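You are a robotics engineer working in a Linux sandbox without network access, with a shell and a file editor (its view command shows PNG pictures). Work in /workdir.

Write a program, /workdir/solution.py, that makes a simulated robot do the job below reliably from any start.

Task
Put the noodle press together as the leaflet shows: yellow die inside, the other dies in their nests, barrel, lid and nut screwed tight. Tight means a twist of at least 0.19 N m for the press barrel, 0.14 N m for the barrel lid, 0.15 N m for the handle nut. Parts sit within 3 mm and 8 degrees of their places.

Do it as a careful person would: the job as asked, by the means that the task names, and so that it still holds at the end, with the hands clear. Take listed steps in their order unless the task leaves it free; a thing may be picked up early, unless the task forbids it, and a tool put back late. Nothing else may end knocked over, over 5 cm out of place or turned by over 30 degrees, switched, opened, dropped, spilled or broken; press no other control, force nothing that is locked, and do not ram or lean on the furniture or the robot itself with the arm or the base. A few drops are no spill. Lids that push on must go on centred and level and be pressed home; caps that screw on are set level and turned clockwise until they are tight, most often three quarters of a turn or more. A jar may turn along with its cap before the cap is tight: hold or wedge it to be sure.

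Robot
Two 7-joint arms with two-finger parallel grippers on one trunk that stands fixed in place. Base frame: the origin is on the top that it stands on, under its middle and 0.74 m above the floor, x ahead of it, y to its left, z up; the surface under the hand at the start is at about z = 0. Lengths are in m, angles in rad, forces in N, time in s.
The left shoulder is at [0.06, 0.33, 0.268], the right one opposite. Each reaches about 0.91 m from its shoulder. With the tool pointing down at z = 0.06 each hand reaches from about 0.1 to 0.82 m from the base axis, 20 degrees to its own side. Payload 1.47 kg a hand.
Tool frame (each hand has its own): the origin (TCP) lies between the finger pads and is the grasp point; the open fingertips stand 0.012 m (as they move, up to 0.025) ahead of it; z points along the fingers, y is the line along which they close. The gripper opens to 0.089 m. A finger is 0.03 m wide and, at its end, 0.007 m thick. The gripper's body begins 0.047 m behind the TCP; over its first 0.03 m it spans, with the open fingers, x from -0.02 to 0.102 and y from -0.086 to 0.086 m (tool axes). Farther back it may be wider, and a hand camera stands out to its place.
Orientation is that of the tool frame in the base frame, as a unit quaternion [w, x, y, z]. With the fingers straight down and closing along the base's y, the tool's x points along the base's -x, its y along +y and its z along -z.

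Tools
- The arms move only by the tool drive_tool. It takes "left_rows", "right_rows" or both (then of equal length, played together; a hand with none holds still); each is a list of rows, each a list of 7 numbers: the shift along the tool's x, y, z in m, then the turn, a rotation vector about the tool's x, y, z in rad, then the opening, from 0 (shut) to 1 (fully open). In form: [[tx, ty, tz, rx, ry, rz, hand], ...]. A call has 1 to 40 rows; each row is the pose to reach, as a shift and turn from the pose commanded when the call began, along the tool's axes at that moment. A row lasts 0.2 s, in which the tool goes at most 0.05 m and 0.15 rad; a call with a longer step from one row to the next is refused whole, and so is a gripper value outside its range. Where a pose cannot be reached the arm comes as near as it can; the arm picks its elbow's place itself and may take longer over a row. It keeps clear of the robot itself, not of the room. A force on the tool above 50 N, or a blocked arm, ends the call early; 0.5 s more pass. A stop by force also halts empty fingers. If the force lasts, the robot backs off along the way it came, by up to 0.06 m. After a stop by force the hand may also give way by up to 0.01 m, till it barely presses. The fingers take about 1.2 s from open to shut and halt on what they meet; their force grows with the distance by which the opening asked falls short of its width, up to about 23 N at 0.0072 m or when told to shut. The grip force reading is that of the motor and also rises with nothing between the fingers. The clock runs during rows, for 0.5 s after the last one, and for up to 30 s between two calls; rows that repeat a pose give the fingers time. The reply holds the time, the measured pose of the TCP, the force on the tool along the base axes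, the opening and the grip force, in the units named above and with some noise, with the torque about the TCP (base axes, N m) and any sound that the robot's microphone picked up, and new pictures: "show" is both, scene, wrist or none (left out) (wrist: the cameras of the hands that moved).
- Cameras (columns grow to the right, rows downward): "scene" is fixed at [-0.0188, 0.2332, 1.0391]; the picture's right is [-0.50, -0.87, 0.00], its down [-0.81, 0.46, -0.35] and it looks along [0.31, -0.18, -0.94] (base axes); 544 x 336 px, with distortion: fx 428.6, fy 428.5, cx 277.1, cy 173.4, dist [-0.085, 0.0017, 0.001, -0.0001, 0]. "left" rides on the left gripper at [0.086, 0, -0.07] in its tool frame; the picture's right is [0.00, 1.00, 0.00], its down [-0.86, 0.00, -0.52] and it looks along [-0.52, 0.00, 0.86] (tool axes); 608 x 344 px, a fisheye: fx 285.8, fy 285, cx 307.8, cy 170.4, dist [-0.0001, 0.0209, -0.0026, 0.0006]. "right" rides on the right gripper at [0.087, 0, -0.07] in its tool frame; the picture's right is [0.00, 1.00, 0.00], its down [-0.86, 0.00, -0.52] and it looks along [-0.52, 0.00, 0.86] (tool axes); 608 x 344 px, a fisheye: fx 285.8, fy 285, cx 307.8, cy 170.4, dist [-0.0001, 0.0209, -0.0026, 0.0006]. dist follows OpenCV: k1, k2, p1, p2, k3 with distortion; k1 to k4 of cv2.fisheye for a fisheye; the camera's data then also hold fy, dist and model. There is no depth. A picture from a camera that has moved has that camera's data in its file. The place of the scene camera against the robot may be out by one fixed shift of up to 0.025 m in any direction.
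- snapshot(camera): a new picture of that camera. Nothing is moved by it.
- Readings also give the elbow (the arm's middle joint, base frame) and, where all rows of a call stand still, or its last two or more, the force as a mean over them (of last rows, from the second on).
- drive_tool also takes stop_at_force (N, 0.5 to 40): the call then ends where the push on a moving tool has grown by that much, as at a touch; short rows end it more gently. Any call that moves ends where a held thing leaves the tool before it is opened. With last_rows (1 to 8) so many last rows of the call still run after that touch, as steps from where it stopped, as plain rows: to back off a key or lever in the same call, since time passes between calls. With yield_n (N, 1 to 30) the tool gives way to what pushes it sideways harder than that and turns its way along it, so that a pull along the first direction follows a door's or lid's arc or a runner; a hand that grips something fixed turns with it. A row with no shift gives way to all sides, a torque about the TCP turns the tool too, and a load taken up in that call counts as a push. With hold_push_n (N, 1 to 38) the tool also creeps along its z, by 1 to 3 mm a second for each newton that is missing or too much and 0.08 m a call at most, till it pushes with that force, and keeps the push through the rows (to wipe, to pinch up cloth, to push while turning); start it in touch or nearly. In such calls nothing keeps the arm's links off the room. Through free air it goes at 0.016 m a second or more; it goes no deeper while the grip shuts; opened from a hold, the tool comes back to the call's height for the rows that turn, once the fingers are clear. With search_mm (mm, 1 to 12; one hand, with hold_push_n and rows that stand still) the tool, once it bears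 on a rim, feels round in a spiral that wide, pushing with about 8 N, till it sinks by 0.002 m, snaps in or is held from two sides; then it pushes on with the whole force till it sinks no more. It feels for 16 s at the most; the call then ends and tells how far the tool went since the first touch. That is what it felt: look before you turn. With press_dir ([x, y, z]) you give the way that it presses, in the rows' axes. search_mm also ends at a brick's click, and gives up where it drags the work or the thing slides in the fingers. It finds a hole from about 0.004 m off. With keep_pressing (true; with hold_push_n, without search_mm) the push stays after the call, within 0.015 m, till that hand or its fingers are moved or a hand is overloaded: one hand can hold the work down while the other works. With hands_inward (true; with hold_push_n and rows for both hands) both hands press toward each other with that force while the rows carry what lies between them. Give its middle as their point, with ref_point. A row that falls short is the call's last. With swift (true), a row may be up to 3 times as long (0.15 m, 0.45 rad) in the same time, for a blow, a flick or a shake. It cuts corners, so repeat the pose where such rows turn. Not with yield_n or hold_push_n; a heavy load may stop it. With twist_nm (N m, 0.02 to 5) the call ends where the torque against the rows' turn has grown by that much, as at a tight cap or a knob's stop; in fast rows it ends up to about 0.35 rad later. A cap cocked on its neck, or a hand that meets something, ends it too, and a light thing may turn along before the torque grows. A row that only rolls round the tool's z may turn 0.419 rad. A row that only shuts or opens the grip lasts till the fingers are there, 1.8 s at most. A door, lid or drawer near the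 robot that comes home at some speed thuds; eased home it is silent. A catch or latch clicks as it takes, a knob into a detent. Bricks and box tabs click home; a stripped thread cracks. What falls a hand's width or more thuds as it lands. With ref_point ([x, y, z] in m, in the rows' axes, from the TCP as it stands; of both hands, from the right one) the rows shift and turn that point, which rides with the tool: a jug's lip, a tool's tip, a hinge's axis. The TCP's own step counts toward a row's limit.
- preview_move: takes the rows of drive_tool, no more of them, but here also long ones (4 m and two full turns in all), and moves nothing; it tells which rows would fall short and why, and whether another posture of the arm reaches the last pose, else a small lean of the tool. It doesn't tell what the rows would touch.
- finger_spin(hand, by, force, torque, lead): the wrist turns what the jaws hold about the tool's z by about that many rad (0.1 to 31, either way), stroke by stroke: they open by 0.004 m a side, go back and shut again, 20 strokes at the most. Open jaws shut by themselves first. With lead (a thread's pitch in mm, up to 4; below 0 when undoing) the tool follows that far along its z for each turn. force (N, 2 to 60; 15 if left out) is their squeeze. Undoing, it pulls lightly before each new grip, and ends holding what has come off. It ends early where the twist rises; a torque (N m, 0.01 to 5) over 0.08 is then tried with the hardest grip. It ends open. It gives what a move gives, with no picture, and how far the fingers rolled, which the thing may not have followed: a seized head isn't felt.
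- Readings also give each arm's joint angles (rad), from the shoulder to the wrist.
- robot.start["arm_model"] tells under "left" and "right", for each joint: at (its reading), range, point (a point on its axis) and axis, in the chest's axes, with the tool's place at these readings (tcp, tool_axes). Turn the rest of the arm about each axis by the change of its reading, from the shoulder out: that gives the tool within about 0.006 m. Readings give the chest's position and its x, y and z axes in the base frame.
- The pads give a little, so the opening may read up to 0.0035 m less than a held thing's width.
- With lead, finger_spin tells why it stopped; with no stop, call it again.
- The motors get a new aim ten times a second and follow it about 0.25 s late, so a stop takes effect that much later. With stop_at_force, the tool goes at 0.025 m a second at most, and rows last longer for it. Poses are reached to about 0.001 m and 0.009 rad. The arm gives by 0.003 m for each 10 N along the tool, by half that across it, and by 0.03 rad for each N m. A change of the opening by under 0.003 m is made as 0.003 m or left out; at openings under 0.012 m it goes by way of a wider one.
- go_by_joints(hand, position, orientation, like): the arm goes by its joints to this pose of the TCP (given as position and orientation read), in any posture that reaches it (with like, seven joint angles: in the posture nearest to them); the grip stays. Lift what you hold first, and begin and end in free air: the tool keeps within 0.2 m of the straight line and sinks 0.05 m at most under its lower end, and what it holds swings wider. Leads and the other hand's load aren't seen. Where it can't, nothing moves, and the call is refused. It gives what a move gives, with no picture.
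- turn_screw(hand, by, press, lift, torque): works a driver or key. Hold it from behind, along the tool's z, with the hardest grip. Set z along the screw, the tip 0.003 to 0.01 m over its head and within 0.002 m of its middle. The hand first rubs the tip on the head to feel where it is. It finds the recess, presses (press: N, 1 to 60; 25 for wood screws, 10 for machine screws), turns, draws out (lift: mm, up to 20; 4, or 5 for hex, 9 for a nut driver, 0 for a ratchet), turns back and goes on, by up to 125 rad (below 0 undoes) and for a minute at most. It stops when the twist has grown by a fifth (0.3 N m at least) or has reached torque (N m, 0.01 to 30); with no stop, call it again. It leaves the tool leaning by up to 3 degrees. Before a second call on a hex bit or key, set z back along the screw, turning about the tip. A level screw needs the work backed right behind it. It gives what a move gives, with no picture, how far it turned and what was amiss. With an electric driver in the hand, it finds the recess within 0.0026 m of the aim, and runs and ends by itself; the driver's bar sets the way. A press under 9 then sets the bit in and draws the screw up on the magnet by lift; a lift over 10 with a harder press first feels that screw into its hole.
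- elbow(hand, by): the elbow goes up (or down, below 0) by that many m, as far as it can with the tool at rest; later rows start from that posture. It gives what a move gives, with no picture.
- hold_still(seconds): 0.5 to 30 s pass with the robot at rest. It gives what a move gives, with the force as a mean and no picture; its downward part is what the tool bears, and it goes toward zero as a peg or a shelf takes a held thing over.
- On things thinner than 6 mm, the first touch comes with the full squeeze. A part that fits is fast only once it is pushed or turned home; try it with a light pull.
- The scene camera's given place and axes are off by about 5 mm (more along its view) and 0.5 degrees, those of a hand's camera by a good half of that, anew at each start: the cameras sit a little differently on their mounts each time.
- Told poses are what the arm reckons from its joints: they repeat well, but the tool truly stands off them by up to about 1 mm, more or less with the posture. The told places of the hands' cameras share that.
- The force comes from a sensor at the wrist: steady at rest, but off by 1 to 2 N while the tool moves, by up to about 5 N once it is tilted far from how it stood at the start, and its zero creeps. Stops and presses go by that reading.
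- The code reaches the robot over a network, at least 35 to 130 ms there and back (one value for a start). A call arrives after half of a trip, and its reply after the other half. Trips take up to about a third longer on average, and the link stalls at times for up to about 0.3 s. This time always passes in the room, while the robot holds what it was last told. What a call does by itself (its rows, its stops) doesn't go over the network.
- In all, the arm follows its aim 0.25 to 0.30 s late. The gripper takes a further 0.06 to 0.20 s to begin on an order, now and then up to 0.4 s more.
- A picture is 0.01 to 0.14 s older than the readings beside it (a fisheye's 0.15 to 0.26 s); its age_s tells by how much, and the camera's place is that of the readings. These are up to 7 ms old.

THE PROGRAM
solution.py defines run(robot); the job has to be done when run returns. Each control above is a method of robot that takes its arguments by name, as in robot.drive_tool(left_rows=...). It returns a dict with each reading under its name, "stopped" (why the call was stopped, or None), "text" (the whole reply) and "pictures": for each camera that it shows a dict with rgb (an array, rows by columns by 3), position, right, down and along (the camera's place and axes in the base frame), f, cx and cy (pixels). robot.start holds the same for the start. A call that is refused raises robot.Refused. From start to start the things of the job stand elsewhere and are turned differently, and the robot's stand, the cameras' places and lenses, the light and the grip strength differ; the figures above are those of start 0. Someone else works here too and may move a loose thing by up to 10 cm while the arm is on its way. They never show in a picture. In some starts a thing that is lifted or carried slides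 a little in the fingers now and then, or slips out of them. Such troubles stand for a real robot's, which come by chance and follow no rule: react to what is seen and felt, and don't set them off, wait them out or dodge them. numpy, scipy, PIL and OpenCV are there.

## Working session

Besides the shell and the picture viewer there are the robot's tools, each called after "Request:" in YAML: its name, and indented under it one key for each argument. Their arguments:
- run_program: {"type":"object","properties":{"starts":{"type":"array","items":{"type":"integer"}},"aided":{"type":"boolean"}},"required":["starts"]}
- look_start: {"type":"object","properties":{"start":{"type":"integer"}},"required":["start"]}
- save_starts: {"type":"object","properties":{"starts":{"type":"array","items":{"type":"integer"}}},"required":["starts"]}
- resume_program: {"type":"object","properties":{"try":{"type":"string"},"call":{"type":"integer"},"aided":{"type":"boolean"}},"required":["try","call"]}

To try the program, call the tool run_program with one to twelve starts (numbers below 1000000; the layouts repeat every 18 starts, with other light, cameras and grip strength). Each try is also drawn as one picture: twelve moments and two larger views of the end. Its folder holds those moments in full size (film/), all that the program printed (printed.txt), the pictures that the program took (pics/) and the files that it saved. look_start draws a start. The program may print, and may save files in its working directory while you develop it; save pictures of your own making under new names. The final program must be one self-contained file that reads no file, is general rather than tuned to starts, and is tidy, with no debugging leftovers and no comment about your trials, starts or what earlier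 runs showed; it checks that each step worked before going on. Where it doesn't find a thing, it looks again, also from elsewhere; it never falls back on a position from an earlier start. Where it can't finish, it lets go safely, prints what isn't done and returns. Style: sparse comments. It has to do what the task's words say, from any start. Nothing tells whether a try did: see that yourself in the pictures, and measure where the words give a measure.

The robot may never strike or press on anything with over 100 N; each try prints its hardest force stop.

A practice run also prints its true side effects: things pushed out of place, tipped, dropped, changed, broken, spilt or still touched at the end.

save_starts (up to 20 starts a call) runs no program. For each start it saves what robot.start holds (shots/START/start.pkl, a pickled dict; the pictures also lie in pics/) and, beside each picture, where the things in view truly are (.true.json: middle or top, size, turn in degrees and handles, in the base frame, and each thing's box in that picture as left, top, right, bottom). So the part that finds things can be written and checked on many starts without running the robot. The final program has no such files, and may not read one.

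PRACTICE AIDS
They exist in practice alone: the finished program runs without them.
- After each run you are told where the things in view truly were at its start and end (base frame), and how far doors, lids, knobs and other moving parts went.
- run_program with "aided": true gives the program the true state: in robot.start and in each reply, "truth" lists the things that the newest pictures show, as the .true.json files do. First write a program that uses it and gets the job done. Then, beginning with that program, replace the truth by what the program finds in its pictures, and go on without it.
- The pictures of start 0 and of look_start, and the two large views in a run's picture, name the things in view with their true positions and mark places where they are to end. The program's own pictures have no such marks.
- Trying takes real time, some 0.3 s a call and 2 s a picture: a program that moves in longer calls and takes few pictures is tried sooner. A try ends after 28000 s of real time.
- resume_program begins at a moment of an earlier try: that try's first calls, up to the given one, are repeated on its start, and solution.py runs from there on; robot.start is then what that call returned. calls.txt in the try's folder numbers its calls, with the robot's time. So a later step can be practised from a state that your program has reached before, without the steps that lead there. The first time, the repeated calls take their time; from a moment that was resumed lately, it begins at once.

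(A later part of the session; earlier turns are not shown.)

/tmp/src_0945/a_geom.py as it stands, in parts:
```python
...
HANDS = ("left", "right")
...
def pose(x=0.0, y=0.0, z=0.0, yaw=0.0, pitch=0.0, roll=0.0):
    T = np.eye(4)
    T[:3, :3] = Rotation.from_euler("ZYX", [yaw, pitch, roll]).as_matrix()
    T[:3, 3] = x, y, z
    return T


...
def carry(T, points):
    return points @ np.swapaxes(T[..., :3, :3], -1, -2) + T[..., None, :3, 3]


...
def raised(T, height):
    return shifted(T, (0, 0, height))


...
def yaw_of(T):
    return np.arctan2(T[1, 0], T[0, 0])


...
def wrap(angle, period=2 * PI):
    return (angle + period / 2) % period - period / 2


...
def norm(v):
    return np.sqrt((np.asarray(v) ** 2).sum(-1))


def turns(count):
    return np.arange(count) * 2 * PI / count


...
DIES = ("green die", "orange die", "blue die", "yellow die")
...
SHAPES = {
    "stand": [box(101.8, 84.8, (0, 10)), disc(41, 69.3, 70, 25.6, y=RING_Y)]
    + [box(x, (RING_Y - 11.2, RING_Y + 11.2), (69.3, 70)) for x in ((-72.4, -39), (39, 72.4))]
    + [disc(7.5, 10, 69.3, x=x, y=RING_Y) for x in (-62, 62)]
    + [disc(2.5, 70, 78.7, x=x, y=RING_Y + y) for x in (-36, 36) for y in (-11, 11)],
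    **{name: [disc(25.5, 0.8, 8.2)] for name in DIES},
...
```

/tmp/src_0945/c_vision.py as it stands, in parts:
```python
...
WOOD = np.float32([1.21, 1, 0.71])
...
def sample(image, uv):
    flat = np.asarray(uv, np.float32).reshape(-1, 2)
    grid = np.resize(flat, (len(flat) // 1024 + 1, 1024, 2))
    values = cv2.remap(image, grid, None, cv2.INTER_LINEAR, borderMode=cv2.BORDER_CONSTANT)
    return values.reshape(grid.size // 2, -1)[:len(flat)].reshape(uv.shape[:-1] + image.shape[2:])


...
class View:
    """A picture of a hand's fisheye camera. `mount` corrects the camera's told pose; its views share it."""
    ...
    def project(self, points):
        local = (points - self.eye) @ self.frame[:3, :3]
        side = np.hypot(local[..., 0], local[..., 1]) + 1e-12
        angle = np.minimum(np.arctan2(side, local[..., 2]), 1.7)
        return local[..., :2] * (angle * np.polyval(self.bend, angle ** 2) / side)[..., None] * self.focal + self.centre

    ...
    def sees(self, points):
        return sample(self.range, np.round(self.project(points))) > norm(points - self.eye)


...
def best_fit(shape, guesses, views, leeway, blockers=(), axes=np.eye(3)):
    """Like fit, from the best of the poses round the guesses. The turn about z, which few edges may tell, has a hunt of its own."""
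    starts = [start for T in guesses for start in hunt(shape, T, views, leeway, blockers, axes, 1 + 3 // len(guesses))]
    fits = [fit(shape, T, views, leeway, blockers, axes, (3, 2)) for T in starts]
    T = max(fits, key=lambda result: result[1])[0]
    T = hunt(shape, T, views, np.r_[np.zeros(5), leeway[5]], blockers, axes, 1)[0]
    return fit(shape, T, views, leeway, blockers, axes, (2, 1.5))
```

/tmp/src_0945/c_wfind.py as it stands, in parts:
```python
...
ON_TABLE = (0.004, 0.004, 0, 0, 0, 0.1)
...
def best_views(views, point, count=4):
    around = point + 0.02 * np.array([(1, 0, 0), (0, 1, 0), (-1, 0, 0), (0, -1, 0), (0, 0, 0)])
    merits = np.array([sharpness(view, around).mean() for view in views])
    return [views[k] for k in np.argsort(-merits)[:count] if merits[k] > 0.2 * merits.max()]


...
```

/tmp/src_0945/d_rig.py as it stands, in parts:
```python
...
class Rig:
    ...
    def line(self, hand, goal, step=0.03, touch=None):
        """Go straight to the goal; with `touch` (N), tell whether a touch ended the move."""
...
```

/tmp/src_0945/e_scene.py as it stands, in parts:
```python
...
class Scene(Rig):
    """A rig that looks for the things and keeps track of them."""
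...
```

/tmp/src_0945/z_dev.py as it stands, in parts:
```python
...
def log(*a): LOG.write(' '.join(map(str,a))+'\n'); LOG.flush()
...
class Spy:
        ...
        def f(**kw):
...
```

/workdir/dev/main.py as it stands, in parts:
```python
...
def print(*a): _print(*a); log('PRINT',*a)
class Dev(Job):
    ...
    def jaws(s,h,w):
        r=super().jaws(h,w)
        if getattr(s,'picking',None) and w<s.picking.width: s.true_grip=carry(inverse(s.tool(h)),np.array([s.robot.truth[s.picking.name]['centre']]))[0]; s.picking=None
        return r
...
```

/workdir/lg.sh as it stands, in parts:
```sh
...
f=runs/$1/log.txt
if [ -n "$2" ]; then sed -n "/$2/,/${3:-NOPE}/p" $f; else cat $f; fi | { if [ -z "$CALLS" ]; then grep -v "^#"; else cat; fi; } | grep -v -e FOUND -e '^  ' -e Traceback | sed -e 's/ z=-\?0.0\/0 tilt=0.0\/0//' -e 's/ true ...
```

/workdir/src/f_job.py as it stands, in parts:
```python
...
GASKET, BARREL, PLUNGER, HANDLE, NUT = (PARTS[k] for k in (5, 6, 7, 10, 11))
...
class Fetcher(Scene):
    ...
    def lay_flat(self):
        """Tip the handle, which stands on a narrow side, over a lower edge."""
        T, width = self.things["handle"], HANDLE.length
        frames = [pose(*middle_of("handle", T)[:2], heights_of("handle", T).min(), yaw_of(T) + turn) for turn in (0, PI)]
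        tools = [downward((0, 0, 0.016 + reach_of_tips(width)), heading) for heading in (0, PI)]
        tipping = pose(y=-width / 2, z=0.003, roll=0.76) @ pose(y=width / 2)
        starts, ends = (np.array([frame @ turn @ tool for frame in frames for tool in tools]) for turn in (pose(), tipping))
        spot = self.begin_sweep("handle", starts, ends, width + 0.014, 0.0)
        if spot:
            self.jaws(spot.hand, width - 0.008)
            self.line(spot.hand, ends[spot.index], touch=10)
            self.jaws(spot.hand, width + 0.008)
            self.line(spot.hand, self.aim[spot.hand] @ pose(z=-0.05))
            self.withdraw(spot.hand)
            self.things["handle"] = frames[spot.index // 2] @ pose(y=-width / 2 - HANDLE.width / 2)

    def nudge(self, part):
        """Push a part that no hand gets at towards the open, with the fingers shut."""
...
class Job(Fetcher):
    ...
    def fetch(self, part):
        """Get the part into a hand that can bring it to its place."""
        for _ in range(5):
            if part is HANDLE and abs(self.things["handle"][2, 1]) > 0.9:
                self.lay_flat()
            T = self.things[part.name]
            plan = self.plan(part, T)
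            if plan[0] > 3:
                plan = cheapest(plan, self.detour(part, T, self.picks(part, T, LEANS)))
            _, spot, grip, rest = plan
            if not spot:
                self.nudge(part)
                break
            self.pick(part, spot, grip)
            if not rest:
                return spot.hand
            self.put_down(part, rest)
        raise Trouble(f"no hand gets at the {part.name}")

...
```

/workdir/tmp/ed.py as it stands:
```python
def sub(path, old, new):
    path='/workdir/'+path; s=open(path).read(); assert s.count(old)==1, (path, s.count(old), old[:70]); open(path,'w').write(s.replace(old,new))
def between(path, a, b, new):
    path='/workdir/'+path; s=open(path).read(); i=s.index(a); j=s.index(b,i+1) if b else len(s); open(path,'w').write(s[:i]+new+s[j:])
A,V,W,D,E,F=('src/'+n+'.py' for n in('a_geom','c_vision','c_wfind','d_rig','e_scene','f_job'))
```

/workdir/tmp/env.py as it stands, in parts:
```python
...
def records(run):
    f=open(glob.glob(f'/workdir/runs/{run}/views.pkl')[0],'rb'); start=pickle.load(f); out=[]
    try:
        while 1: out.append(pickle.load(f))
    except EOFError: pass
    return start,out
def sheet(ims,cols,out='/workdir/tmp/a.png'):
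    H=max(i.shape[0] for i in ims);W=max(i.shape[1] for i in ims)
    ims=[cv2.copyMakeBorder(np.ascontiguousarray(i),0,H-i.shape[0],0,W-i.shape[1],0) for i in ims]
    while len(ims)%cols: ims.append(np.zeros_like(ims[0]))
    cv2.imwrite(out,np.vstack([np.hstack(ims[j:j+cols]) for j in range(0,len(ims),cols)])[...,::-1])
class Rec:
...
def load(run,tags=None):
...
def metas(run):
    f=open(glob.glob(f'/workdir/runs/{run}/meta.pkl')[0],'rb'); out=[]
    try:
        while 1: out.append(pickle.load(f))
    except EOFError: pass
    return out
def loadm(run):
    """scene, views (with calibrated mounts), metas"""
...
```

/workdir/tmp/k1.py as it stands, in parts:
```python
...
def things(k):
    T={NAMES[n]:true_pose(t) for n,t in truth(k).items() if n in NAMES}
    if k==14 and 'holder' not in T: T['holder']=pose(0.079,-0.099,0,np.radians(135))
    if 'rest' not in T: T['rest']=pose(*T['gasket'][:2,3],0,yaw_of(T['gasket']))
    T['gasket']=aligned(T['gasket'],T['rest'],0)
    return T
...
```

Request:
run_program:
  starts: [13,11,9]
  aided: true

```text
start 13: the program ran to its end; ended at 1316 s after 577 calls; force stops 0; side effects: press nut is still touched; picture: runs/036_start13/film.png
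truly, at the start (base frame, m): press stand middle [0.41, 0.03, 0.04], turned -71.0 degrees; thin noodle die middle [0.243, 0.147, 0.005], turned 163.0 degrees; flat noodle die middle [0.322, 0.266, 0.005], turned 147.0 degrees; thick noodle die middle [0.236, 0.349, 0.005], turned 43.0 degrees; wide noodle die middle [0.426, 0.21, 0.005], turned 107.0 degrees; die holder middle [0.257, 0.552, 0.015], turned 130.0 degrees; barrel gasket middle [0.448, 0.438, 0.017], turned -113.0 degrees; press plunger middle [0.559, -0.301, 0.066], turned 123.0 degrees; buffer ring middle [0.245, -0.046, 0.006], turned 55.0 degrees; press handle middle [0.437, -0.397, 0.008], turned -97.0 degrees; press barrel middle [0.464, -0.149, 0.028], turned 14.0 degrees; barrel lid middle [0.221, -0.142, 0.009], turned -41.0 degrees; handle nut middle [0.244, -0.234, 0.009], turned -81.0 degrees; leaflet middle [0.658, 0.039, 0.133], turned -91.0 degrees; wooden rest middle [0.448, 0.438, 0.007], turned -113.0 degrees
truly, at the end (base frame, m): press stand middle [0.41, 0.03, 0.04], turned -71.0 degrees; thin noodle die middle [0.243, 0.147, 0.005], turned 163.0 degrees; flat noodle die middle [0.37, -0.242, 0.005], turned -11.0 degrees; wide noodle die middle [0.426, 0.21, 0.005], turned 107.0 degrees; press plunger middle [0.369, -0.359, 0.066], turned -67.0 degrees; buffer ring middle [0.245, -0.046, 0.006], turned 55.0 degrees; press handle middle [0.466, -0.393, 0.012], turned -90.0 degrees; press barrel middle [0.464, -0.149, 0.028], turned 14.0 degrees; barrel lid middle [0.221, -0.142, 0.009], turned -41.0 degrees; handle nut middle [0.126, 0.612, 0.358], turned 157.0 degrees
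upset: the left arm left its way (None)
the fingers met something on the way to the handle
the fingers met something on the way to the handle
the handle is not where it was
the fingers met something on the way to the handle
the fingers met something on the way to the handle
the fingers did not close on the handle
CRASH Traceback (most recent call last):
  File "solution.py", line 1865, in attempted
    try: step(*a)
         ~~~~^^^^
  File "solution.py", line 1898, in work
    try: s.upset(p)
         ~~~~~~~^^^
  File "solution.py", line 1882, in upset
    xy=s.free_places(p.name,s.tool(h)[:3,3],0.08)[0]
       ~~~~~~~~~~~~~~~~~~~~~~~~~~~~~~~~~~~~~~~~~~^^^
IndexError: list index out of range

not done: green die, orange die, blue die, holder, yellow die, gasket, barrel, plunger, lid, buffer ring, handle, nut

start 11: the program ran to its end; ended at 203 s after 80 calls; force stops 0; side effects: die green is still touched; picture: runs/036_start11/film.png
truly, at the start (base frame, m): press stand middle [0.401, -0.102, 0.04], turned 4.0 degrees; thin noodle die middle [0.205, -0.043, 0.005], turned 44.0 degrees; flat noodle die middle [0.495, 0.198, 0.005], turned -103.0 degrees; thick noodle die middle [0.526, 0.045, 0.005], turned -101.0 degrees; wide noodle die middle [0.425, 0.106, 0.005], turned -32.0 degrees; die holder middle [0.131, 0.199, 0.015], turned -79.0 degrees; barrel gasket middle [0.259, 0.156, 0.017], turned -106.0 degrees; press plunger middle [0.267, -0.588, 0.066], turned -155.0 degrees; buffer ring middle [0.465, -0.364, 0.006], turned 104.0 degrees; press handle middle [0.269, -0.263, 0.008], turned 16.0 degrees; press barrel middle [0.358, -0.418, 0.028], turned -165.0 degrees; barrel lid middle [0.475, -0.621, 0.009], turned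 105.0 degrees; handle nut middle [0.291, -0.494, 0.009], turned -80.0 degrees; leaflet middle [0.648, -0.219, 0.133], turned -94.0 degrees; wooden rest middle [0.259, 0.156, 0.007], turned -106.0 degrees
truly, at the end (base frame, m): press stand middle [0.401, -0.102, 0.04], turned 4.0 degrees; thin noodle die middle [0.205, -0.043, 0.005], turned 44.0 degrees; flat noodle die middle [0.125, -0.611, 0.358], turned 53.0 degrees; thick noodle die middle [0.526, 0.045, 0.005], turned -101.0 degrees; wide noodle die middle [0.425, 0.106, 0.005], turned -32.0 degrees; die holder middle [0.131, 0.199, 0.015], turned -79.0 degrees; barrel gasket middle [0.259, 0.156, 0.017], turned -106.0 degrees; press plunger middle [0.267, -0.588, 0.066], turned -155.0 degrees; buffer ring middle [0.465, -0.364, 0.006], turned 104.0 degrees; press handle middle [0.269, -0.263, 0.008], turned 16.0 degrees; press barrel middle [0.358, -0.418, 0.028], turned -165.0 degrees; barrel lid middle [0.475, -0.621, 0.009], turned 105.0 degrees; handle nut middle [0.291, -0.494, 0.009], turned -80.0 degrees
CRASH Traceback (most recent call last):
  File "solution.py", line 1865, in attempted
    try: step(*a)
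         ~~~~^^^^
  File "solution.py", line 1898, in work
    try: s.upset(p)
         ~~~~~~~^^^
  File "solution.py", line 1882, in upset
    xy=s.free_places(p.name,s.tool(h)[:3,3],0.08)[0]
       ~~~~~~~~~~~~~~~~~~~~~~~~~~~~~~~~~~~~~~~~~~^^^
IndexError: list index out of range

not done: green die, orange die, blue die, holder, yellow die, gasket, barrel, plunger, lid, buffer ring, handle, nut

start 9: the program ran to its end; ended at 2971 s after 1223 calls; force stops 0; side effects: none; picture: runs/036_start9/film.png
truly, at the start (base frame, m): press stand middle [0.385, -0.06, 0.04], turned 43.0 degrees; thin noodle die middle [0.179, 0.111, 0.005], turned 56.0 degrees; flat noodle die middle [0.115, -0.136, 0.005], turned 92.0 degrees; thick noodle die middle [0.206, -0.285, 0.005], turned -80.0 degrees; wide noodle die middle [0.404, -0.245, 0.005], turned -44.0 degrees; die holder middle [0.238, 0.019, 0.015], turned -36.0 degrees; barrel gasket middle [0.157, 0.216, 0.017], turned -30.0 degrees; press plunger middle [0.388, -0.355, 0.066], turned -50.0 degrees; buffer ring middle [0.297, -0.433, 0.006], turned -156.0 degrees; press handle middle [0.551, -0.568, 0.008], turned 38.0 degrees; press barrel middle [0.607, -0.208, 0.028], turned -101.0 degrees; barrel lid middle [0.706, -0.312, 0.009], turned 129.0 degrees; handle nut middle [0.466, -0.284, 0.009], turned -67.0 degrees; leaflet middle [0.533, 0.11, 0.133], turned -45.0 degrees
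truly, at the end (base frame, m): press stand middle [0.385, -0.06, 0.04], turned 43.0 degrees; thin noodle die middle [0.49, -0.179, 0.005], turned 57.0 degrees; flat noodle die middle [0.55, -0.391, 0.005], turned -90.0 degrees; thick noodle die middle [0.206, -0.285, 0.005], turned -80.0 degrees; wide noodle die middle [0.404, -0.245, 0.005], turned -44.0 degrees; die holder middle [0.238, 0.019, 0.015], turned -36.0 degrees; barrel gasket middle [0.157, 0.216, 0.017], turned -30.0 degrees; press plunger middle [0.43, -0.479, 0.066], turned 140.0 degrees; buffer ring middle [0.297, -0.433, 0.006], turned -156.0 degrees; press handle middle [0.533, -0.591, 0.012], turned 1.0 degrees; press barrel middle [0.607, -0.208, 0.028], turned -101.0 degrees; barrel lid middle [0.706, -0.312, 0.009], turned 129.0 degrees; handle nut middle [0.311, 0.09, 0.009], turned -117.0 degrees
the handle is not where it was
the handle is not where it was
the fingers did not close on the handle
the fingers met something on the way to the handle
the fingers met something on the way to the handle
the fingers met something on the way to the handle
the nut is not where it was
no hand gets at the nut
not done: green die, orange die, blue die, holder, yellow die, gasket, barrel, plunger, lid, buffer ring, handle, nut
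```

```bash
cd /workdir; for k in 13 9; do echo "## $k"; grep -E "^(=====|DROP|SEARCH|PRINT|PUT|PICK|GOT|SIGHT)" runs/036_start$k/log.txt | grep -v CRASH | sed -e 's/, /,/g' -e 's/ \+/ /g' -e 's/ False$//' -e 's/ z=-\?0.0\/0 tilt=0.0\/0//' -e 's/green die/G/; s/yellow die/Y/'| awk '/^SIGHT/{if(last~/^SIGHT/){last=$0;next}} {print; last=$0}' | cut -c1-95; done
```

```text
## 13
===== G
PICK G right 1.4 lean 52
SIGHT G err=[0.8,-0.6] yaw=1/147 s=0.76
DROP G 0.115
SEARCH G err=[0.6,-0.3] yaw=13/115
PICK G left 1.6 lean 52
SIGHT G err=[0.2,1.5] yaw=13/115 s=0.72
PRINT upset: the left arm left its way (None)
PUT G 0.9 [ 0.3629 -0.2329 0.0335]
SEARCH G err=[0.0,0.2] yaw=-56/147
PICK G right 1.7 lean 52
SIGHT G err=[0.1,-1.8] yaw=-56/147 s=0.75
DROP G 0.115
SEARCH G err=[-0.6,-0.0] yaw=1/102
PICK G left 0.6 lean 0
SIGHT G err=[-1.3,-1.2] yaw=1/102 s=0.72
GOT G 0 243
PUT G 0.2 [ 0.3703 -0.2408 0.0315]
===== handle
PICK handle right 0.8 lean 0
SIGHT handle err=[0.6,-0.6] yaw=-98/-97 s=0.75
DROP handle 0.055
SEARCH handle err=[0.0,-0.2] z=12.1/0 tilt=90.0/90 yaw=90/-90
PICK handle right 0.7 lean 0
SIGHT handle err=[20.3,-1.6] z=0.0/0 tilt=0.0/90 yaw=91/-90 s=0.38
PRINT the fingers met something on the way to the handle
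SEARCH handle err=[-0.2,-0.3] z=12.1/0 tilt=90.0/90 yaw=90/-90
PICK handle right 0.6 lean 0
SIGHT handle err=[20.6,-1.8] z=-0.0/0 tilt=0.0/90 yaw=90/-90 s=0.37
PRINT the fingers met something on the way to the handle
SEARCH handle err=[0.8,-1.1] z=12.4/0 tilt=90.0/90 yaw=89/-90
PICK handle right 1.6 lean 0
SIGHT handle err=[18.6,-7.1] z=0.0/0 tilt=0.0/90 yaw=89/-91 s=0.33
PRINT the handle is not where it was
SEARCH handle err=[0.5,-0.5] z=12.0/0 tilt=90.0/90 yaw=-91/-91
PICK handle right 0.7 lean 0
SIGHT handle err=[20.1,-2.4] z=0.0/0 tilt=0.0/90 yaw=90/-91 s=0.33
PRINT the fingers met something on the way to the handle
SEARCH handle err=[0.1,-0.5] z=12.3/0 tilt=90.0/90 yaw=89/-91
PICK handle right 1.9 lean 0
SIGHT handle err=[20.6,-2.6] z=-0.0/0 tilt=0.0/90 yaw=87/-91 s=0.34
PRINT the fingers met something on the way to the handle
SEARCH handle err=[0.4,-0.1] z=12.2/0 tilt=90.0/90 yaw=88/-91
PICK handle right 0.5 lean 0
SIGHT handle err=[-2.8,1.2] z=-0.0/0 tilt=0.0/90 yaw=-92/-91 s=0.39
PRINT the fingers did not close on the handle
===== plunger
PICK plunger right 0.0 lean 0
SIGHT plunger err=[1.2,1.8] yaw=12/123 s=0.73
DROP plunger 0.085
SEARCH plunger err=[-0.1,-0.7] z=24.2/-27 tilt=99.6/99 yaw=4/9
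PICK plunger right 2.0 lean 52
SIGHT plunger err=[-0.3,-0.3] z=24.2/-27 tilt=99.6/99 yaw=4/9 s=0.52
PUT plunger 0.3 [ 0.3865 -0.3532 0.0817]
PICK plunger right 0.3 lean 0
SIGHT plunger err=[-0.1,-0.6] yaw=-91/-113 s=0.66
GOT plunger 0 550
PUT plunger 0.4 [ 0.37 -0.36 0.1254]
===== nut
PICK nut left 1.5 lean 52
SIGHT nut err=[0.9,1.1] yaw=2/-81 s=0.74
PRINT not done: G,orange die,blue die,holder,Y,gasket,barrel,plunger,lid,buffer ring,handle,nut
## 9
===== G
PICK G left 1.5 lean 52
SIGHT G err=[2.1,-2.1] yaw=1/92 s=0.70
DROP G 0.115
SEARCH G err=[-0.1,-0.6] z=8.2/0 tilt=180.0/180 yaw=-28/-105
PICK G left 5.3 lean 52
SIGHT G err=[0.7,-2.6] z=8.2/0 tilt=180.0/180 yaw=-28/-105 s=0.65
PUT G 4.8 [ 0.2421 -0.15 0.0412]
PICK G left 2.2 lean 0
SIGHT G err=[1.3,-1.0] z=25.5/-5 tilt=90.0/90 yaw=90/90 s=0.43
PUT G 4.4 [ 0.49 -0.18 0.0512]
PICK G right 1.2 lean 37
SIGHT G err=[-0.4,0.1] z=25.5/-7 tilt=90.0/90 yaw=-23/-22 s=0.71
PUT G 0.9 [ 0.55 -0.3758 0.022 ]
PICK G right 0.3 lean 0
SIGHT G err=[-0.1,0.4] yaw=-90/-22 s=0.66
GOT G 0 198
PUT G 0.2 [ 0.55 -0.3901 0.0321]
===== handle
PICK handle right 0.8 lean 0
SIGHT handle err=[-0.5,1.1] yaw=-142/38 s=0.64
DROP handle 0.055
SEARCH handle err=[-0.2,0.4] yaw=-176/4
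PICK handle right 0.6 lean 0
SIGHT handle err=[0.6,0.5] yaw=-176/4 s=0.59
DROP handle 0.055
SEARCH handle err=[0.9,0.5] z=12.2/0 tilt=90.0/90 yaw=-178/2
PICK handle right 0.6 lean 0
SIGHT handle err=[1.4,-18.5] z=0.0/0 tilt=0.0/90 yaw=2/2 s=0.20
PRINT the handle is not where it was
SEARCH handle err=[0.8,0.4] z=12.0/0 tilt=90.0/90 yaw=-179/2
PICK handle right 0.7 lean 0
SIGHT handle err=[1.4,-15.6] z=0.0/0 tilt=0.0/90 yaw=1/2 s=0.27
PRINT the handle is not where it was
SEARCH handle err=[0.7,1.2] z=12.1/0 tilt=90.0/90 yaw=-179/2
PICK handle right 0.7 lean 0
SIGHT handle err=[-11.8,41.2] z=0.0/0 tilt=0.0/90 yaw=1/1 s=0.16
PRINT the fingers did not close on the handle
SEARCH handle err=[0.9,0.5] z=12.0/0 tilt=90.0/90 yaw=-179/2
PICK handle right 1.3 lean 0
SIGHT handle err=[-0.5,19.5] z=0.0/0 tilt=0.0/90 yaw=-179/1 s=0.29
PRINT the fingers met something on the way to the handle
SEARCH handle err=[1.0,0.7] z=12.1/0 tilt=90.0/90 yaw=-179/1
PICK handle right 2.6 lean 0
SIGHT handle err=[1.2,-18.3] z=0.0/0 tilt=0.0/90 yaw=1/1 s=0.21
PRINT the fingers met something on the way to the handle
SEARCH handle err=[0.7,0.6] z=12.0/0 tilt=90.0/90 yaw=-180/1
PICK handle right 2.0 lean 0
SIGHT handle err=[0.9,-17.4] z=0.0/0 tilt=0.0/90 yaw=0/1 s=0.22
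PRINT the fingers met something on the way to the handle
===== plunger
PICK plunger right 0.3 lean 0
SIGHT plunger err=[2.2,1.5] yaw=-26/-50 s=0.62
DROP plunger 0.085
SEARCH plunger err=[3.0,-1.4] z=24.4/-21 tilt=99.5/99 yaw=63/62
PICK plunger right 1.9 lean 52
SIGHT plunger err=[3.8,-2.7] z=24.4/-21 tilt=99.5/99 yaw=63/62 s=0.44
PUT plunger 0.8 [ 0.4249 -0.4923 0.0575]
PICK plunger right 0.1 lean 0
SIGHT plunger err=[0.7,-1.3] yaw=145/149 s=0.70
GOT plunger 0 551
PUT plunger 0.1 [ 0.43 -0.48 0.1259]
===== nut
PICK nut right 1.5 lean 52
SIGHT nut err=[0.0,-1.1] yaw=4/-67 s=0.67
DROP nut 0.115
SEARCH nut err=[0.8,0.8] z=17.7/0 tilt=158.1/90 yaw=-6/173
PICK nut right 5.9 lean 22
SIGHT nut err=[-1.2,-0.2] z=17.7/0 tilt=158.1/90 yaw=-7/173 s=0.32
PRINT the nut is not where it was
SEARCH nut err=[0.7,0.3] z=12.6/0 tilt=90.0/90 yaw=-7/173
PRINT no hand gets at the nut
SEARCH nut err=[1.1,0.3] z=12.6/0 tilt=90.0/90 yaw=-2/180
PICK nut left 2.0 lean 22
SIGHT nut err=[0.7,-0.8] z=12.6/0 tilt=90.0/90 yaw=-0/180 s=0.81
PUT nut 4.5 [0.2567 0.1472 0.0367]
PICK nut left 1.4 lean 37
SIGHT nut err=[0.9,-0.5] z=12.6/0 tilt=90.0/90 yaw=68/-113 s=0.78
PUT nut 1.2 [0.263 0.137 0.0258]
PICK nut right 0.6 lean 0
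SIGHT nut err=[0.2,0.8] yaw=-130/45 s=0.72
GOT nut 0 1011
PUT nut 0.3 [0.3094 0.0902 0.0351]
===== Y
PICK Y right 2.0 lean 52
SIGHT Y err=[0.9,-0.4] yaw=-1/56 s=0.76
DROP Y 0.115
SEARCH Y err=[0.6,-1.1] yaw=35/2
PICK Y left 1.8 lean 52
SIGHT Y err=[1.5,-2.8] yaw=35/2 s=0.82
DROP Y 0.115
SEARCH Y err=[0.1,-1.3] z=8.2/0 tilt=180.0/180 yaw=64/-10
PICK Y left 5.0 lean 52
SIGHT Y err=[1.0,-2.9] z=8.2/0 tilt=180.0/180 yaw=64/-10 s=0.71
PUT Y 4.8 [ 0.2421 -0.15 0.0412]
PICK Y left 2.4 lean 0
SIGHT Y err=[1.8,-1.4] z=25.5/-6 tilt=90.0/90 yaw=-91/-90 s=0.62
PUT Y 4.1 [ 0.28 -0.21 0.0512]
PICK Y left 0.9 lean 37
SIGHT Y err=[1.0,-0.9] z=25.5/-4 tilt=90.0/90 yaw=113/113 s=0.60
PUT Y 1.3 [ 0.2946 -0.204 0.022 ]
PICK Y left 0.3 lean 0
SIGHT Y err=[0.5,-0.8] yaw=-67/12 s=0.70
GOT Y 0 1208
PUT Y 0.3 [ 0.4901 -0.1798 0.0318]
PRINT not done: G,orange die,blue die,holder,Y,gasket,barrel,plunger,lid,buffer ring,handle,nut
```

```bash
cd /workdir && sed -n '/^SEARCH handle/,/^PICK handle/p' runs/036_start13/log.txt | sed -n '1,/^PICK/p' | sed -e 's/, /,/g' -e 's/ q7=.*Tz=[-0-9.]*//' -e "s/'stop_at_force'/sf/" -e 's/ now lies.*//' | cut -c1-150
```

```text
SEARCH handle err=[0.0,-0.2] z=12.1/0 tilt=90.0/90 yaw=90/-90 False
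#289 drive r t=658.3 p=[0.4156,-0.3901,0.1497] F=[-0.7,0.5,-0.5] w=0.03 g=0.0   
#290 go_by r t=659.4 p=[0.4158,-0.3902,0.1908] F=[-0.7,0.2,-0.6] w=0.03 g=0.0 dq=0.017   
#291 drive r t=666.1 p=[0.4165,-0.3904,0.041] F=[-0.4,0.3,-0.5] w=0.03 g=0.0 {sf: 6}  
#292 drive r t=667.6 p=[0.4166,-0.3904,0.0411] F=[-0.8,0.2,-0.1] w=0.016 g=19.7   
#293 drive r t=669.1 p=[0.4275,-0.3905,0.0415] F=[-0.6,1.3,-0.3] w=0.016 g=19.7 {sf: 10} stopped in row 5 (right hand): FORCE
#294 drive r t=670.4 p=[0.4274,-0.3907,0.0415] F=[-1.1,0.7,-0.6] w=0.0236 g=0.1   
#295 drive r t=671.5 p=[0.4417,-0.3906,0.0894] F=[-0.9,0.7,-0.6] w=0.0236 g=0.1   
#296 drive r t=672.9 p=[0.4152,-0.3904,0.1913] F=[-1.1,0.7,-0.8] w=0.0236 g=0.0   
PICK handle right 0.7 lean 0
```

```bash
cd /workdir && python - <<'E'
exec(open('tmp/ed.py').read())
sub(F,'''            self.line(spot.hand, ends[spot.index], touch=10)
            self.jaws(spot.hand, width + 0.008)''','''            for goal in (raised(spot.goal, 0.008), raised(ends[spot.index], 0.005), ends[spot.index]):
                self.line(spot.hand, goal, touch=10)
            self.jaws(spot.hand, width + 0.008)''')
sub(F,'''            if part is HANDLE and abs(self.things["handle"][2, 1]) > 0.9:
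                self.lay_flat()
            T = self.things[part.name]
''','''            T = self.things[part.name]
''')
sub(F,'''                self.nudge(part)
                break''','''                self.lay_flat() if part is HANDLE and abs(T[2, 1]) > 0.9 else self.nudge(part)
                break''')
E
cat > tmp/s1.py <<'E'
exec(open('/workdir/tmp/env.py').read())
out=[]
for run in sorted(glob.glob('runs/03[01356]_*')):
    run=run[5:]
    r,V,M=loadm(run); byn={v.n:v for v in V}
    for m in M:
        if m['meta'].startswith('sight') and m['meta'][6:] in DIES and m['n']+1 in byn:
            n=m['meta'][6:]; v=byn[m['n']+1]; t=v.raw[n]
            if t['tilt']>1 or t['foot_top_z'][0]>0.002 or norm(m['things'][n][:2,3]-t['centre'][:2])>0.006: continue
            T,s=best_fit(SHAPES[n],[m['things'][n]],[v],ON_TABLE,[])
            T=pose(*T[:3,3],np.radians(t['yaw'])); st=np.arange(-50,51)*0.0005
            P=carry(T,np.dstack(np.meshgrid(st,st,0.009)))
            out.append((run,n,norm(v.eye-T[:3,3]),sample(v.image,v.project(P)),v.sees(P)))
pickle.dump(out,open('tmp/faces.pkl','wb')); print(len(out))
ims=[]
for n in DIES:
    A=[o[3]/np.median(o[3].mean(2)) for o in out if o[1]==n and o[2]<0.2]
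    for a in [np.mean(A,0)]+A[:5]: ims.append(cv2.resize(np.uint8(np.clip(a*WOOD*110,0,255)),None,fx=1.6,fy=1.6))
sheet(ims,6)
E
OMP_NUM_THREADS=1 timeout 560 python tmp/s1.py
```

```text
226
```

View /workdir/tmp/a.png

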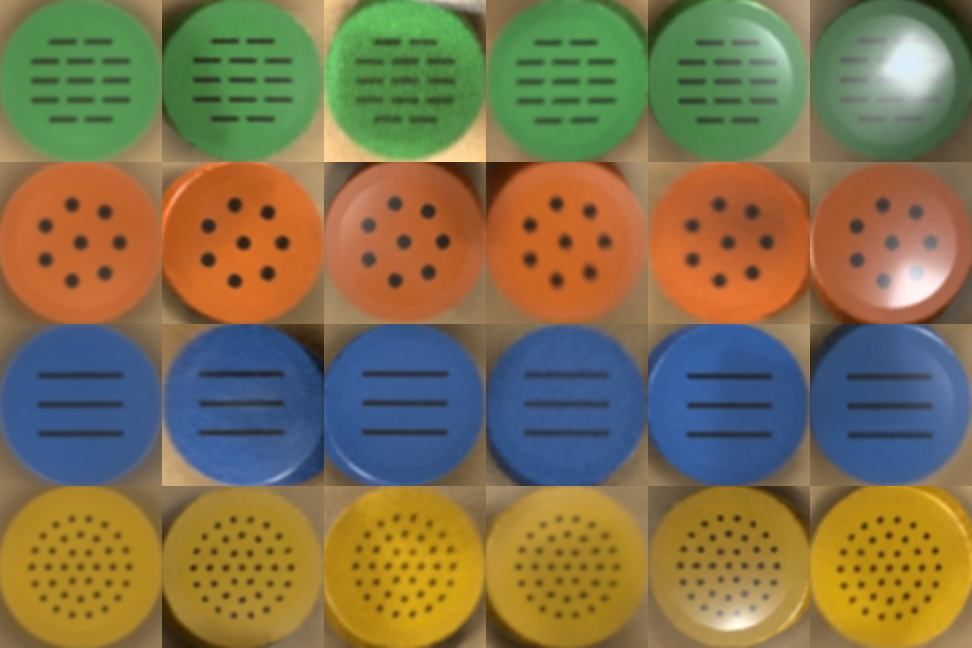

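```bash
cd /workdir && cat > tmp/s2.py <<'E'
exec(open('/workdir/tmp/env.py').read())
for run in sorted(glob.glob('runs/03[135]_*'))[:12]:
    st,R=records(run[5:]); o=[]
    for x in R:
        if x['tag'] in('check yellow die','check gasket','check barrel','insert plunger') and 'yellow die' in x['seen']: o.append((x['tag'][-6:],x['truth']['yellow die']['yaw']))
    print(run[5:],o)
E
OMP_NUM_THREADS=1 python tmp/s2.py | cut -c1-200; python - <<'E'
import json; t=json.load(open('/workdir/shots/0/pics/'+[f for f in __import__('os').listdir('/workdir/shots/0/pics') if f.endswith('scene.true.json')][0]))
print([x for x in (t if isinstance(t,list) else t['things']) if 'die' in x['name']][:2])
E
```

```text
031_start1 [('gasket', 171.0), ('barrel', 165.0), ('barrel', 165.0), ('barrel', 167.0), ('lunger', 167.0)]
031_start14 [('ow die', -85.0), ('gasket', -85.0)]
031_start15 [('ow die', -73.0), ('gasket', -73.0), ('barrel', -72.0), ('barrel', -72.0), ('barrel', -70.0), ('lunger', -70.0)]
031_start17 [('ow die', -178.0), ('gasket', -178.0), ('barrel', -178.0), ('barrel', -179.0), ('lunger', -179.0)]
031_start3 [('ow die', -18.0), ('gasket', -18.0), ('barrel', -18.0), ('barrel', -18.0), ('barrel', -16.0), ('lunger', -16.0)]
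031_start9 [('ow die', 29.0), ('gasket', 29.0), ('barrel', 29.0), ('barrel', 29.0), ('barrel', 30.0), ('lunger', 30.0)]
033_start10 [('ow die', 16.0), ('gasket', 15.0), ('barrel', 15.0), ('barrel', 15.0), ('barrel', 17.0), ('lunger', 17.0)]
033_start14 [('ow die', 120.0), ('gasket', 120.0), ('barrel', 120.0), ('barrel', 120.0), ('barrel', 122.0), ('lunger', 122.0)]
033_start16 [('ow die', 164.0), ('gasket', 164.0), ('barrel', 164.0), ('barrel', 164.0), ('barrel', 164.0), ('lunger', 164.0)]
033_start2 [('ow die', -169.0), ('gasket', -169.0), ('barrel', -169.0), ('barrel', -169.0), ('barrel', -167.0), ('lunger', -167.0)]
033_start24 [('ow die', -17.0), ('gasket', -17.0), ('barrel', -16.0), ('barrel', -16.0), ('barrel', -15.0), ('lunger', -15.0)]
033_start8 [('ow die', -145.0), ('gasket', -145.0), ('barrel', -145.0), ('barrel', -145.0), ('lunger', -145.0)]
[{'name': 'thin noodle die', 'centre': [0.057, 0.157, 0.005], 'size': [0.051, 0.051, 0.009], 'yaw': 178.0, 'tilt': 0, 'foot_top_z': [0.0, 0.009], 'box': [275, 279, 297, 301]}, {'name': 'flat noodle die', 'centre': [0.369, 0.261, 0.005], 'size': [0.051, 0.051, 0.009], 'yaw': 116.0, 'tilt': 0, 'foot_top_z': [0.0, 0.009], 'box': [178, 190, 199, 210]}]
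```

```bash
cd /workdir && cat > tmp/s3.py <<'E'
exec(open('/workdir/tmp/env.py').read())
# collect (name, pose, views, true yaw) for survey and sight
out=[]
for run in sorted(glob.glob('runs/03[01356]_*'))[int(sys.argv[1])::2]:
    run=run[5:]
    r,V,M=loadm(run); byn={v.n:v for v in V}
    if not M: continue
    S=[v for v in V if v.tag=='survey']
    def small(v,p):
        import copy; w=copy.copy(v); c=v.project(p); a=np.maximum(c.astype(int)-90,0); w.image=v.image[a[1]:a[1]+180,a[0]:a[0]+180].copy(); w.range=v.range[a[1]:a[1]+180,a[0]:a[0]+180].copy(); w.centre=v.centre-a; w.rgb=w.raw=w.truth=None; return w.__dict__
    for n in DIES:
        T=M[0]['things'].get(n)
        if T is not None: out.append(('survey',run,n,T,[small(v,T[:3,3]) for v in best_views(S,T[:3,3]+(0,0,0.01))],S[-1].raw[n]['yaw']))
    for m in M:
        if m['meta'].startswith('sight') and m['meta'][6:] in DIES and m['n']+1 in byn:
            n=m['meta'][6:]; v=byn[m['n']+1]; t=v.raw[n]
            if t['tilt']>1 or t['foot_top_z'][0]>0.002 or norm(m['things'][n][:2,3]-t['centre'][:2])>0.006: continue
            T,s=best_fit(SHAPES[n],[m['things'][n]],[v],ON_TABLE,[])
            out.append(('near' if norm(v.eye-T[:3,3])<0.2 else 'far',run,n,T,[small(v,T[:3,3])],t['yaw']))
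pickle.dump(out,open(f'tmp/faces{sys.argv[1]}.pkl','wb')); print(len(out))
E
export OMP_NUM_THREADS=1; (timeout 560 python tmp/s3.py 0 & timeout 560 python tmp/s3.py 1; wait)
cat > tmp/s4.py <<'E'
exec(open('/workdir/tmp/env.py').read())
def circle(radius,count): return [(radius*np.cos(a),radius*np.sin(a)) for a in turns(count)]
H={"green die": list(itertools.product((-9,-3,3,9),range(-12,13,6))),"blue die":list(itertools.product(range(-12,13,4),(-9,0,9))),"orange die":circle(12,7),"yellow die":circle(5,6)+circle(10,12)+circle(15,18)}
PER=dict(zip(DIES,(180,360/7,180,60)))
def patt(name,T,views,sh):
    holes=np.array([(x,y,8.8) for x,y in H[name]])/1000
    poses=np.array([T@pose(yaw=a) for a in turns(180)])
    shifts=np.array(list(itertools.product(sh,sh,[0])))/1000
    points=carry(poses,holes)+shifts[:,None,None]@T[:3,:3].T
    grey=sum(np.log(sample(v.image,v.project(points)).mean(-1)+0.05).mean(-1).min(0) for v in views)
    return poses[grey.argmin()]
D=pickle.load(open('tmp/faces0.pkl','rb'))+pickle.load(open('tmp/faces1.pkl','rb'))
def mk(d): v=View.__new__(View); v.__dict__.update(d); return v
for sh in([0],[-0.7,0,0.7],[-1.5,-0.75,0,0.75,1.5]):
  for kind in('survey','far','near'):
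    o=[]
    for n in DIES:
        e=np.abs([wrap(np.degrees(yaw_of(patt(n,T,[mk(v) for v in V],sh)))-y,PER[n]) for k,run,m,T,V,y in D if k==kind and m==n])
        o.append(f'{n[:3]} n={len(e)} med {np.median(e):.1f} max {e.max():.0f} >5:{(e>5).sum()}')
    print(len(sh),kind,' | '.join(o))
E
python tmp/s4.py
```

```text
Traceback (most recent call last):
  File "/workdir/tmp/s4.py", line 12, in <module>
    D=pickle.load(open('tmp/faces0.pkl','rb'))+pickle.load(open('tmp/faces1.pkl','rb'))
                  ~~~~^^^^^^^^^^^^^^^^^^^^^^^
FileNotFoundError: [Errno 2] No such file or directory: 'tmp/faces0.pkl'
```

```bash
cd /workdir && free -m | head -2 && ps aux --sort=-%cpu | head -4 | cut -c1-150; ls tmp/faces*
```

```text
               total        used        free      shared  buff/cache   available
Mem:            3984         371        3532          13         304        3613
USER       PID %CPU %MEM    VSZ   RSS TTY      STAT START   TIME COMMAND
root        51  1.3  0.0      0     0 ?        S    01:25   8:36 [kswapd0]
root         1  0.4  0.3  67244 14308 ?        S<Ll 01:25   2:53 /process_api --firecracker-init --addr 0.0.0.0:2024 --max-ws-buffer-size 32768 --bloc
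tmp/faces.pkl
```

```bash
cd /workdir && cat > tmp/s3.py <<'E'
exec(open('/workdir/tmp/env.py').read())
import copy
def small(v,p):
    w=copy.copy(v); c=v.project(p); a=np.maximum(c.astype(int)-70,0); w.image=v.image[a[1]:a[1]+140,a[0]:a[0]+140].copy(); w.range=v.range[a[1]:a[1]+140,a[0]:a[0]+140].copy(); w.centre=v.centre-a; return w.__dict__
def one(run):
    out=[]; M=metas(run)
    if not M: return out
    st,R=records(run); r=Scene(Rec(st))
    for h in HANDS: r.mounts[h][:]=M[0]['mounts'][h]
    def view(x): r.state=x['state']; return r.view([h for h in x['state']['pictures'] if h in HANDS][0])
    byn={x['n']:x for x in R}; SR=[x for x in R if x['tag']=='survey']; S=[view(x) for x in SR]
    for n in DIES:
        T=M[0]['things'].get(n)
        if T is not None: out.append(('survey',run,n,T,[small(v,T[:3,3]) for v in best_views(S,T[:3,3]+(0,0,0.01))],SR[-1]['truth'][n]['yaw']))
    for m in M:
        if m['meta'].startswith('sight') and m['meta'][6:] in DIES and m['n']+1 in byn:
            n=m['meta'][6:]; x=byn[m['n']+1]; v=view(x); t=x['truth'][n]
            if t['tilt']>1 or t['foot_top_z'][0]>0.002 or norm(m['things'][n][:2,3]-t['centre'][:2])>0.006: continue
            T,s=best_fit(SHAPES[n],[m['things'][n]],[v],ON_TABLE,[])
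            out.append(('near' if norm(v.eye-T[:3,3])<0.2 else 'far',run,n,T,[small(v,T[:3,3])],t['yaw']))
    return out
out=[]
for run in sorted(glob.glob('runs/03[01356]_*')): out+=one(run[5:])
pickle.dump(out,open('tmp/faces.pkl','wb')); print(len(out))
E
export OMP_NUM_THREADS=1; timeout 500 python tmp/s3.py; sed -i "s#^D=.*#D=pickle.load(open('tmp/faces.pkl','rb'))#" tmp/s4.py; python tmp/s4.py
```

```text
326
1 survey gre n=25 med 0.3 max 65 >5:1 | ora n=25 med 0.5 max 2 >5:0 | blu n=25 med 0.5 max 2 >5:0 | yel n=25 med 0.7 max 12 >5:1
1 far gre n=33 med 0.5 max 1 >5:0 | ora n=27 med 0.3 max 1 >5:0 | blu n=28 med 0.5 max 2 >5:0 | yel n=27 med 0.5 max 1 >5:0
1 near gre n=32 med 0.5 max 1 >5:0 | ora n=26 med 2.8 max 5 >5:0 | blu n=26 med 0.5 max 1 >5:0 | yel n=27 med 0.5 max 2 >5:0
3 survey gre n=25 med 0.3 max 89 >5:1 | ora n=25 med 0.2 max 1 >5:0 | blu n=25 med 0.5 max 2 >5:0 | yel n=25 med 0.9 max 2 >5:0
3 far gre n=33 med 0.5 max 1 >5:0 | ora n=27 med 0.3 max 1 >5:0 | blu n=28 med 0.5 max 2 >5:0 | yel n=27 med 0.5 max 1 >5:0
3 near gre n=32 med 0.5 max 1 >5:0 | ora n=26 med 0.6 max 3 >5:0 | blu n=26 med 0.6 max 1 >5:0 | yel n=27 med 0.5 max 2 >5:0
5 survey gre n=25 med 0.3 max 1 >5:0 | ora n=25 med 0.3 max 1 >5:0 | blu n=25 med 0.5 max 2 >5:0 | yel n=25 med 0.6 max 1 >5:0
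5 far gre n=33 med 0.5 max 1 >5:0 | ora n=27 med 0.3 max 1 >5:0 | blu n=28 med 0.5 max 2 >5:0 | yel n=27 med 0.5 max 1 >5:0
5 near gre n=32 med 0.5 max 32 >5:1 | ora n=26 med 0.6 max 2 >5:0 | blu n=26 med 0.6 max 1 >5:0 | yel n=27 med 0.5 max 2 >5:0
```

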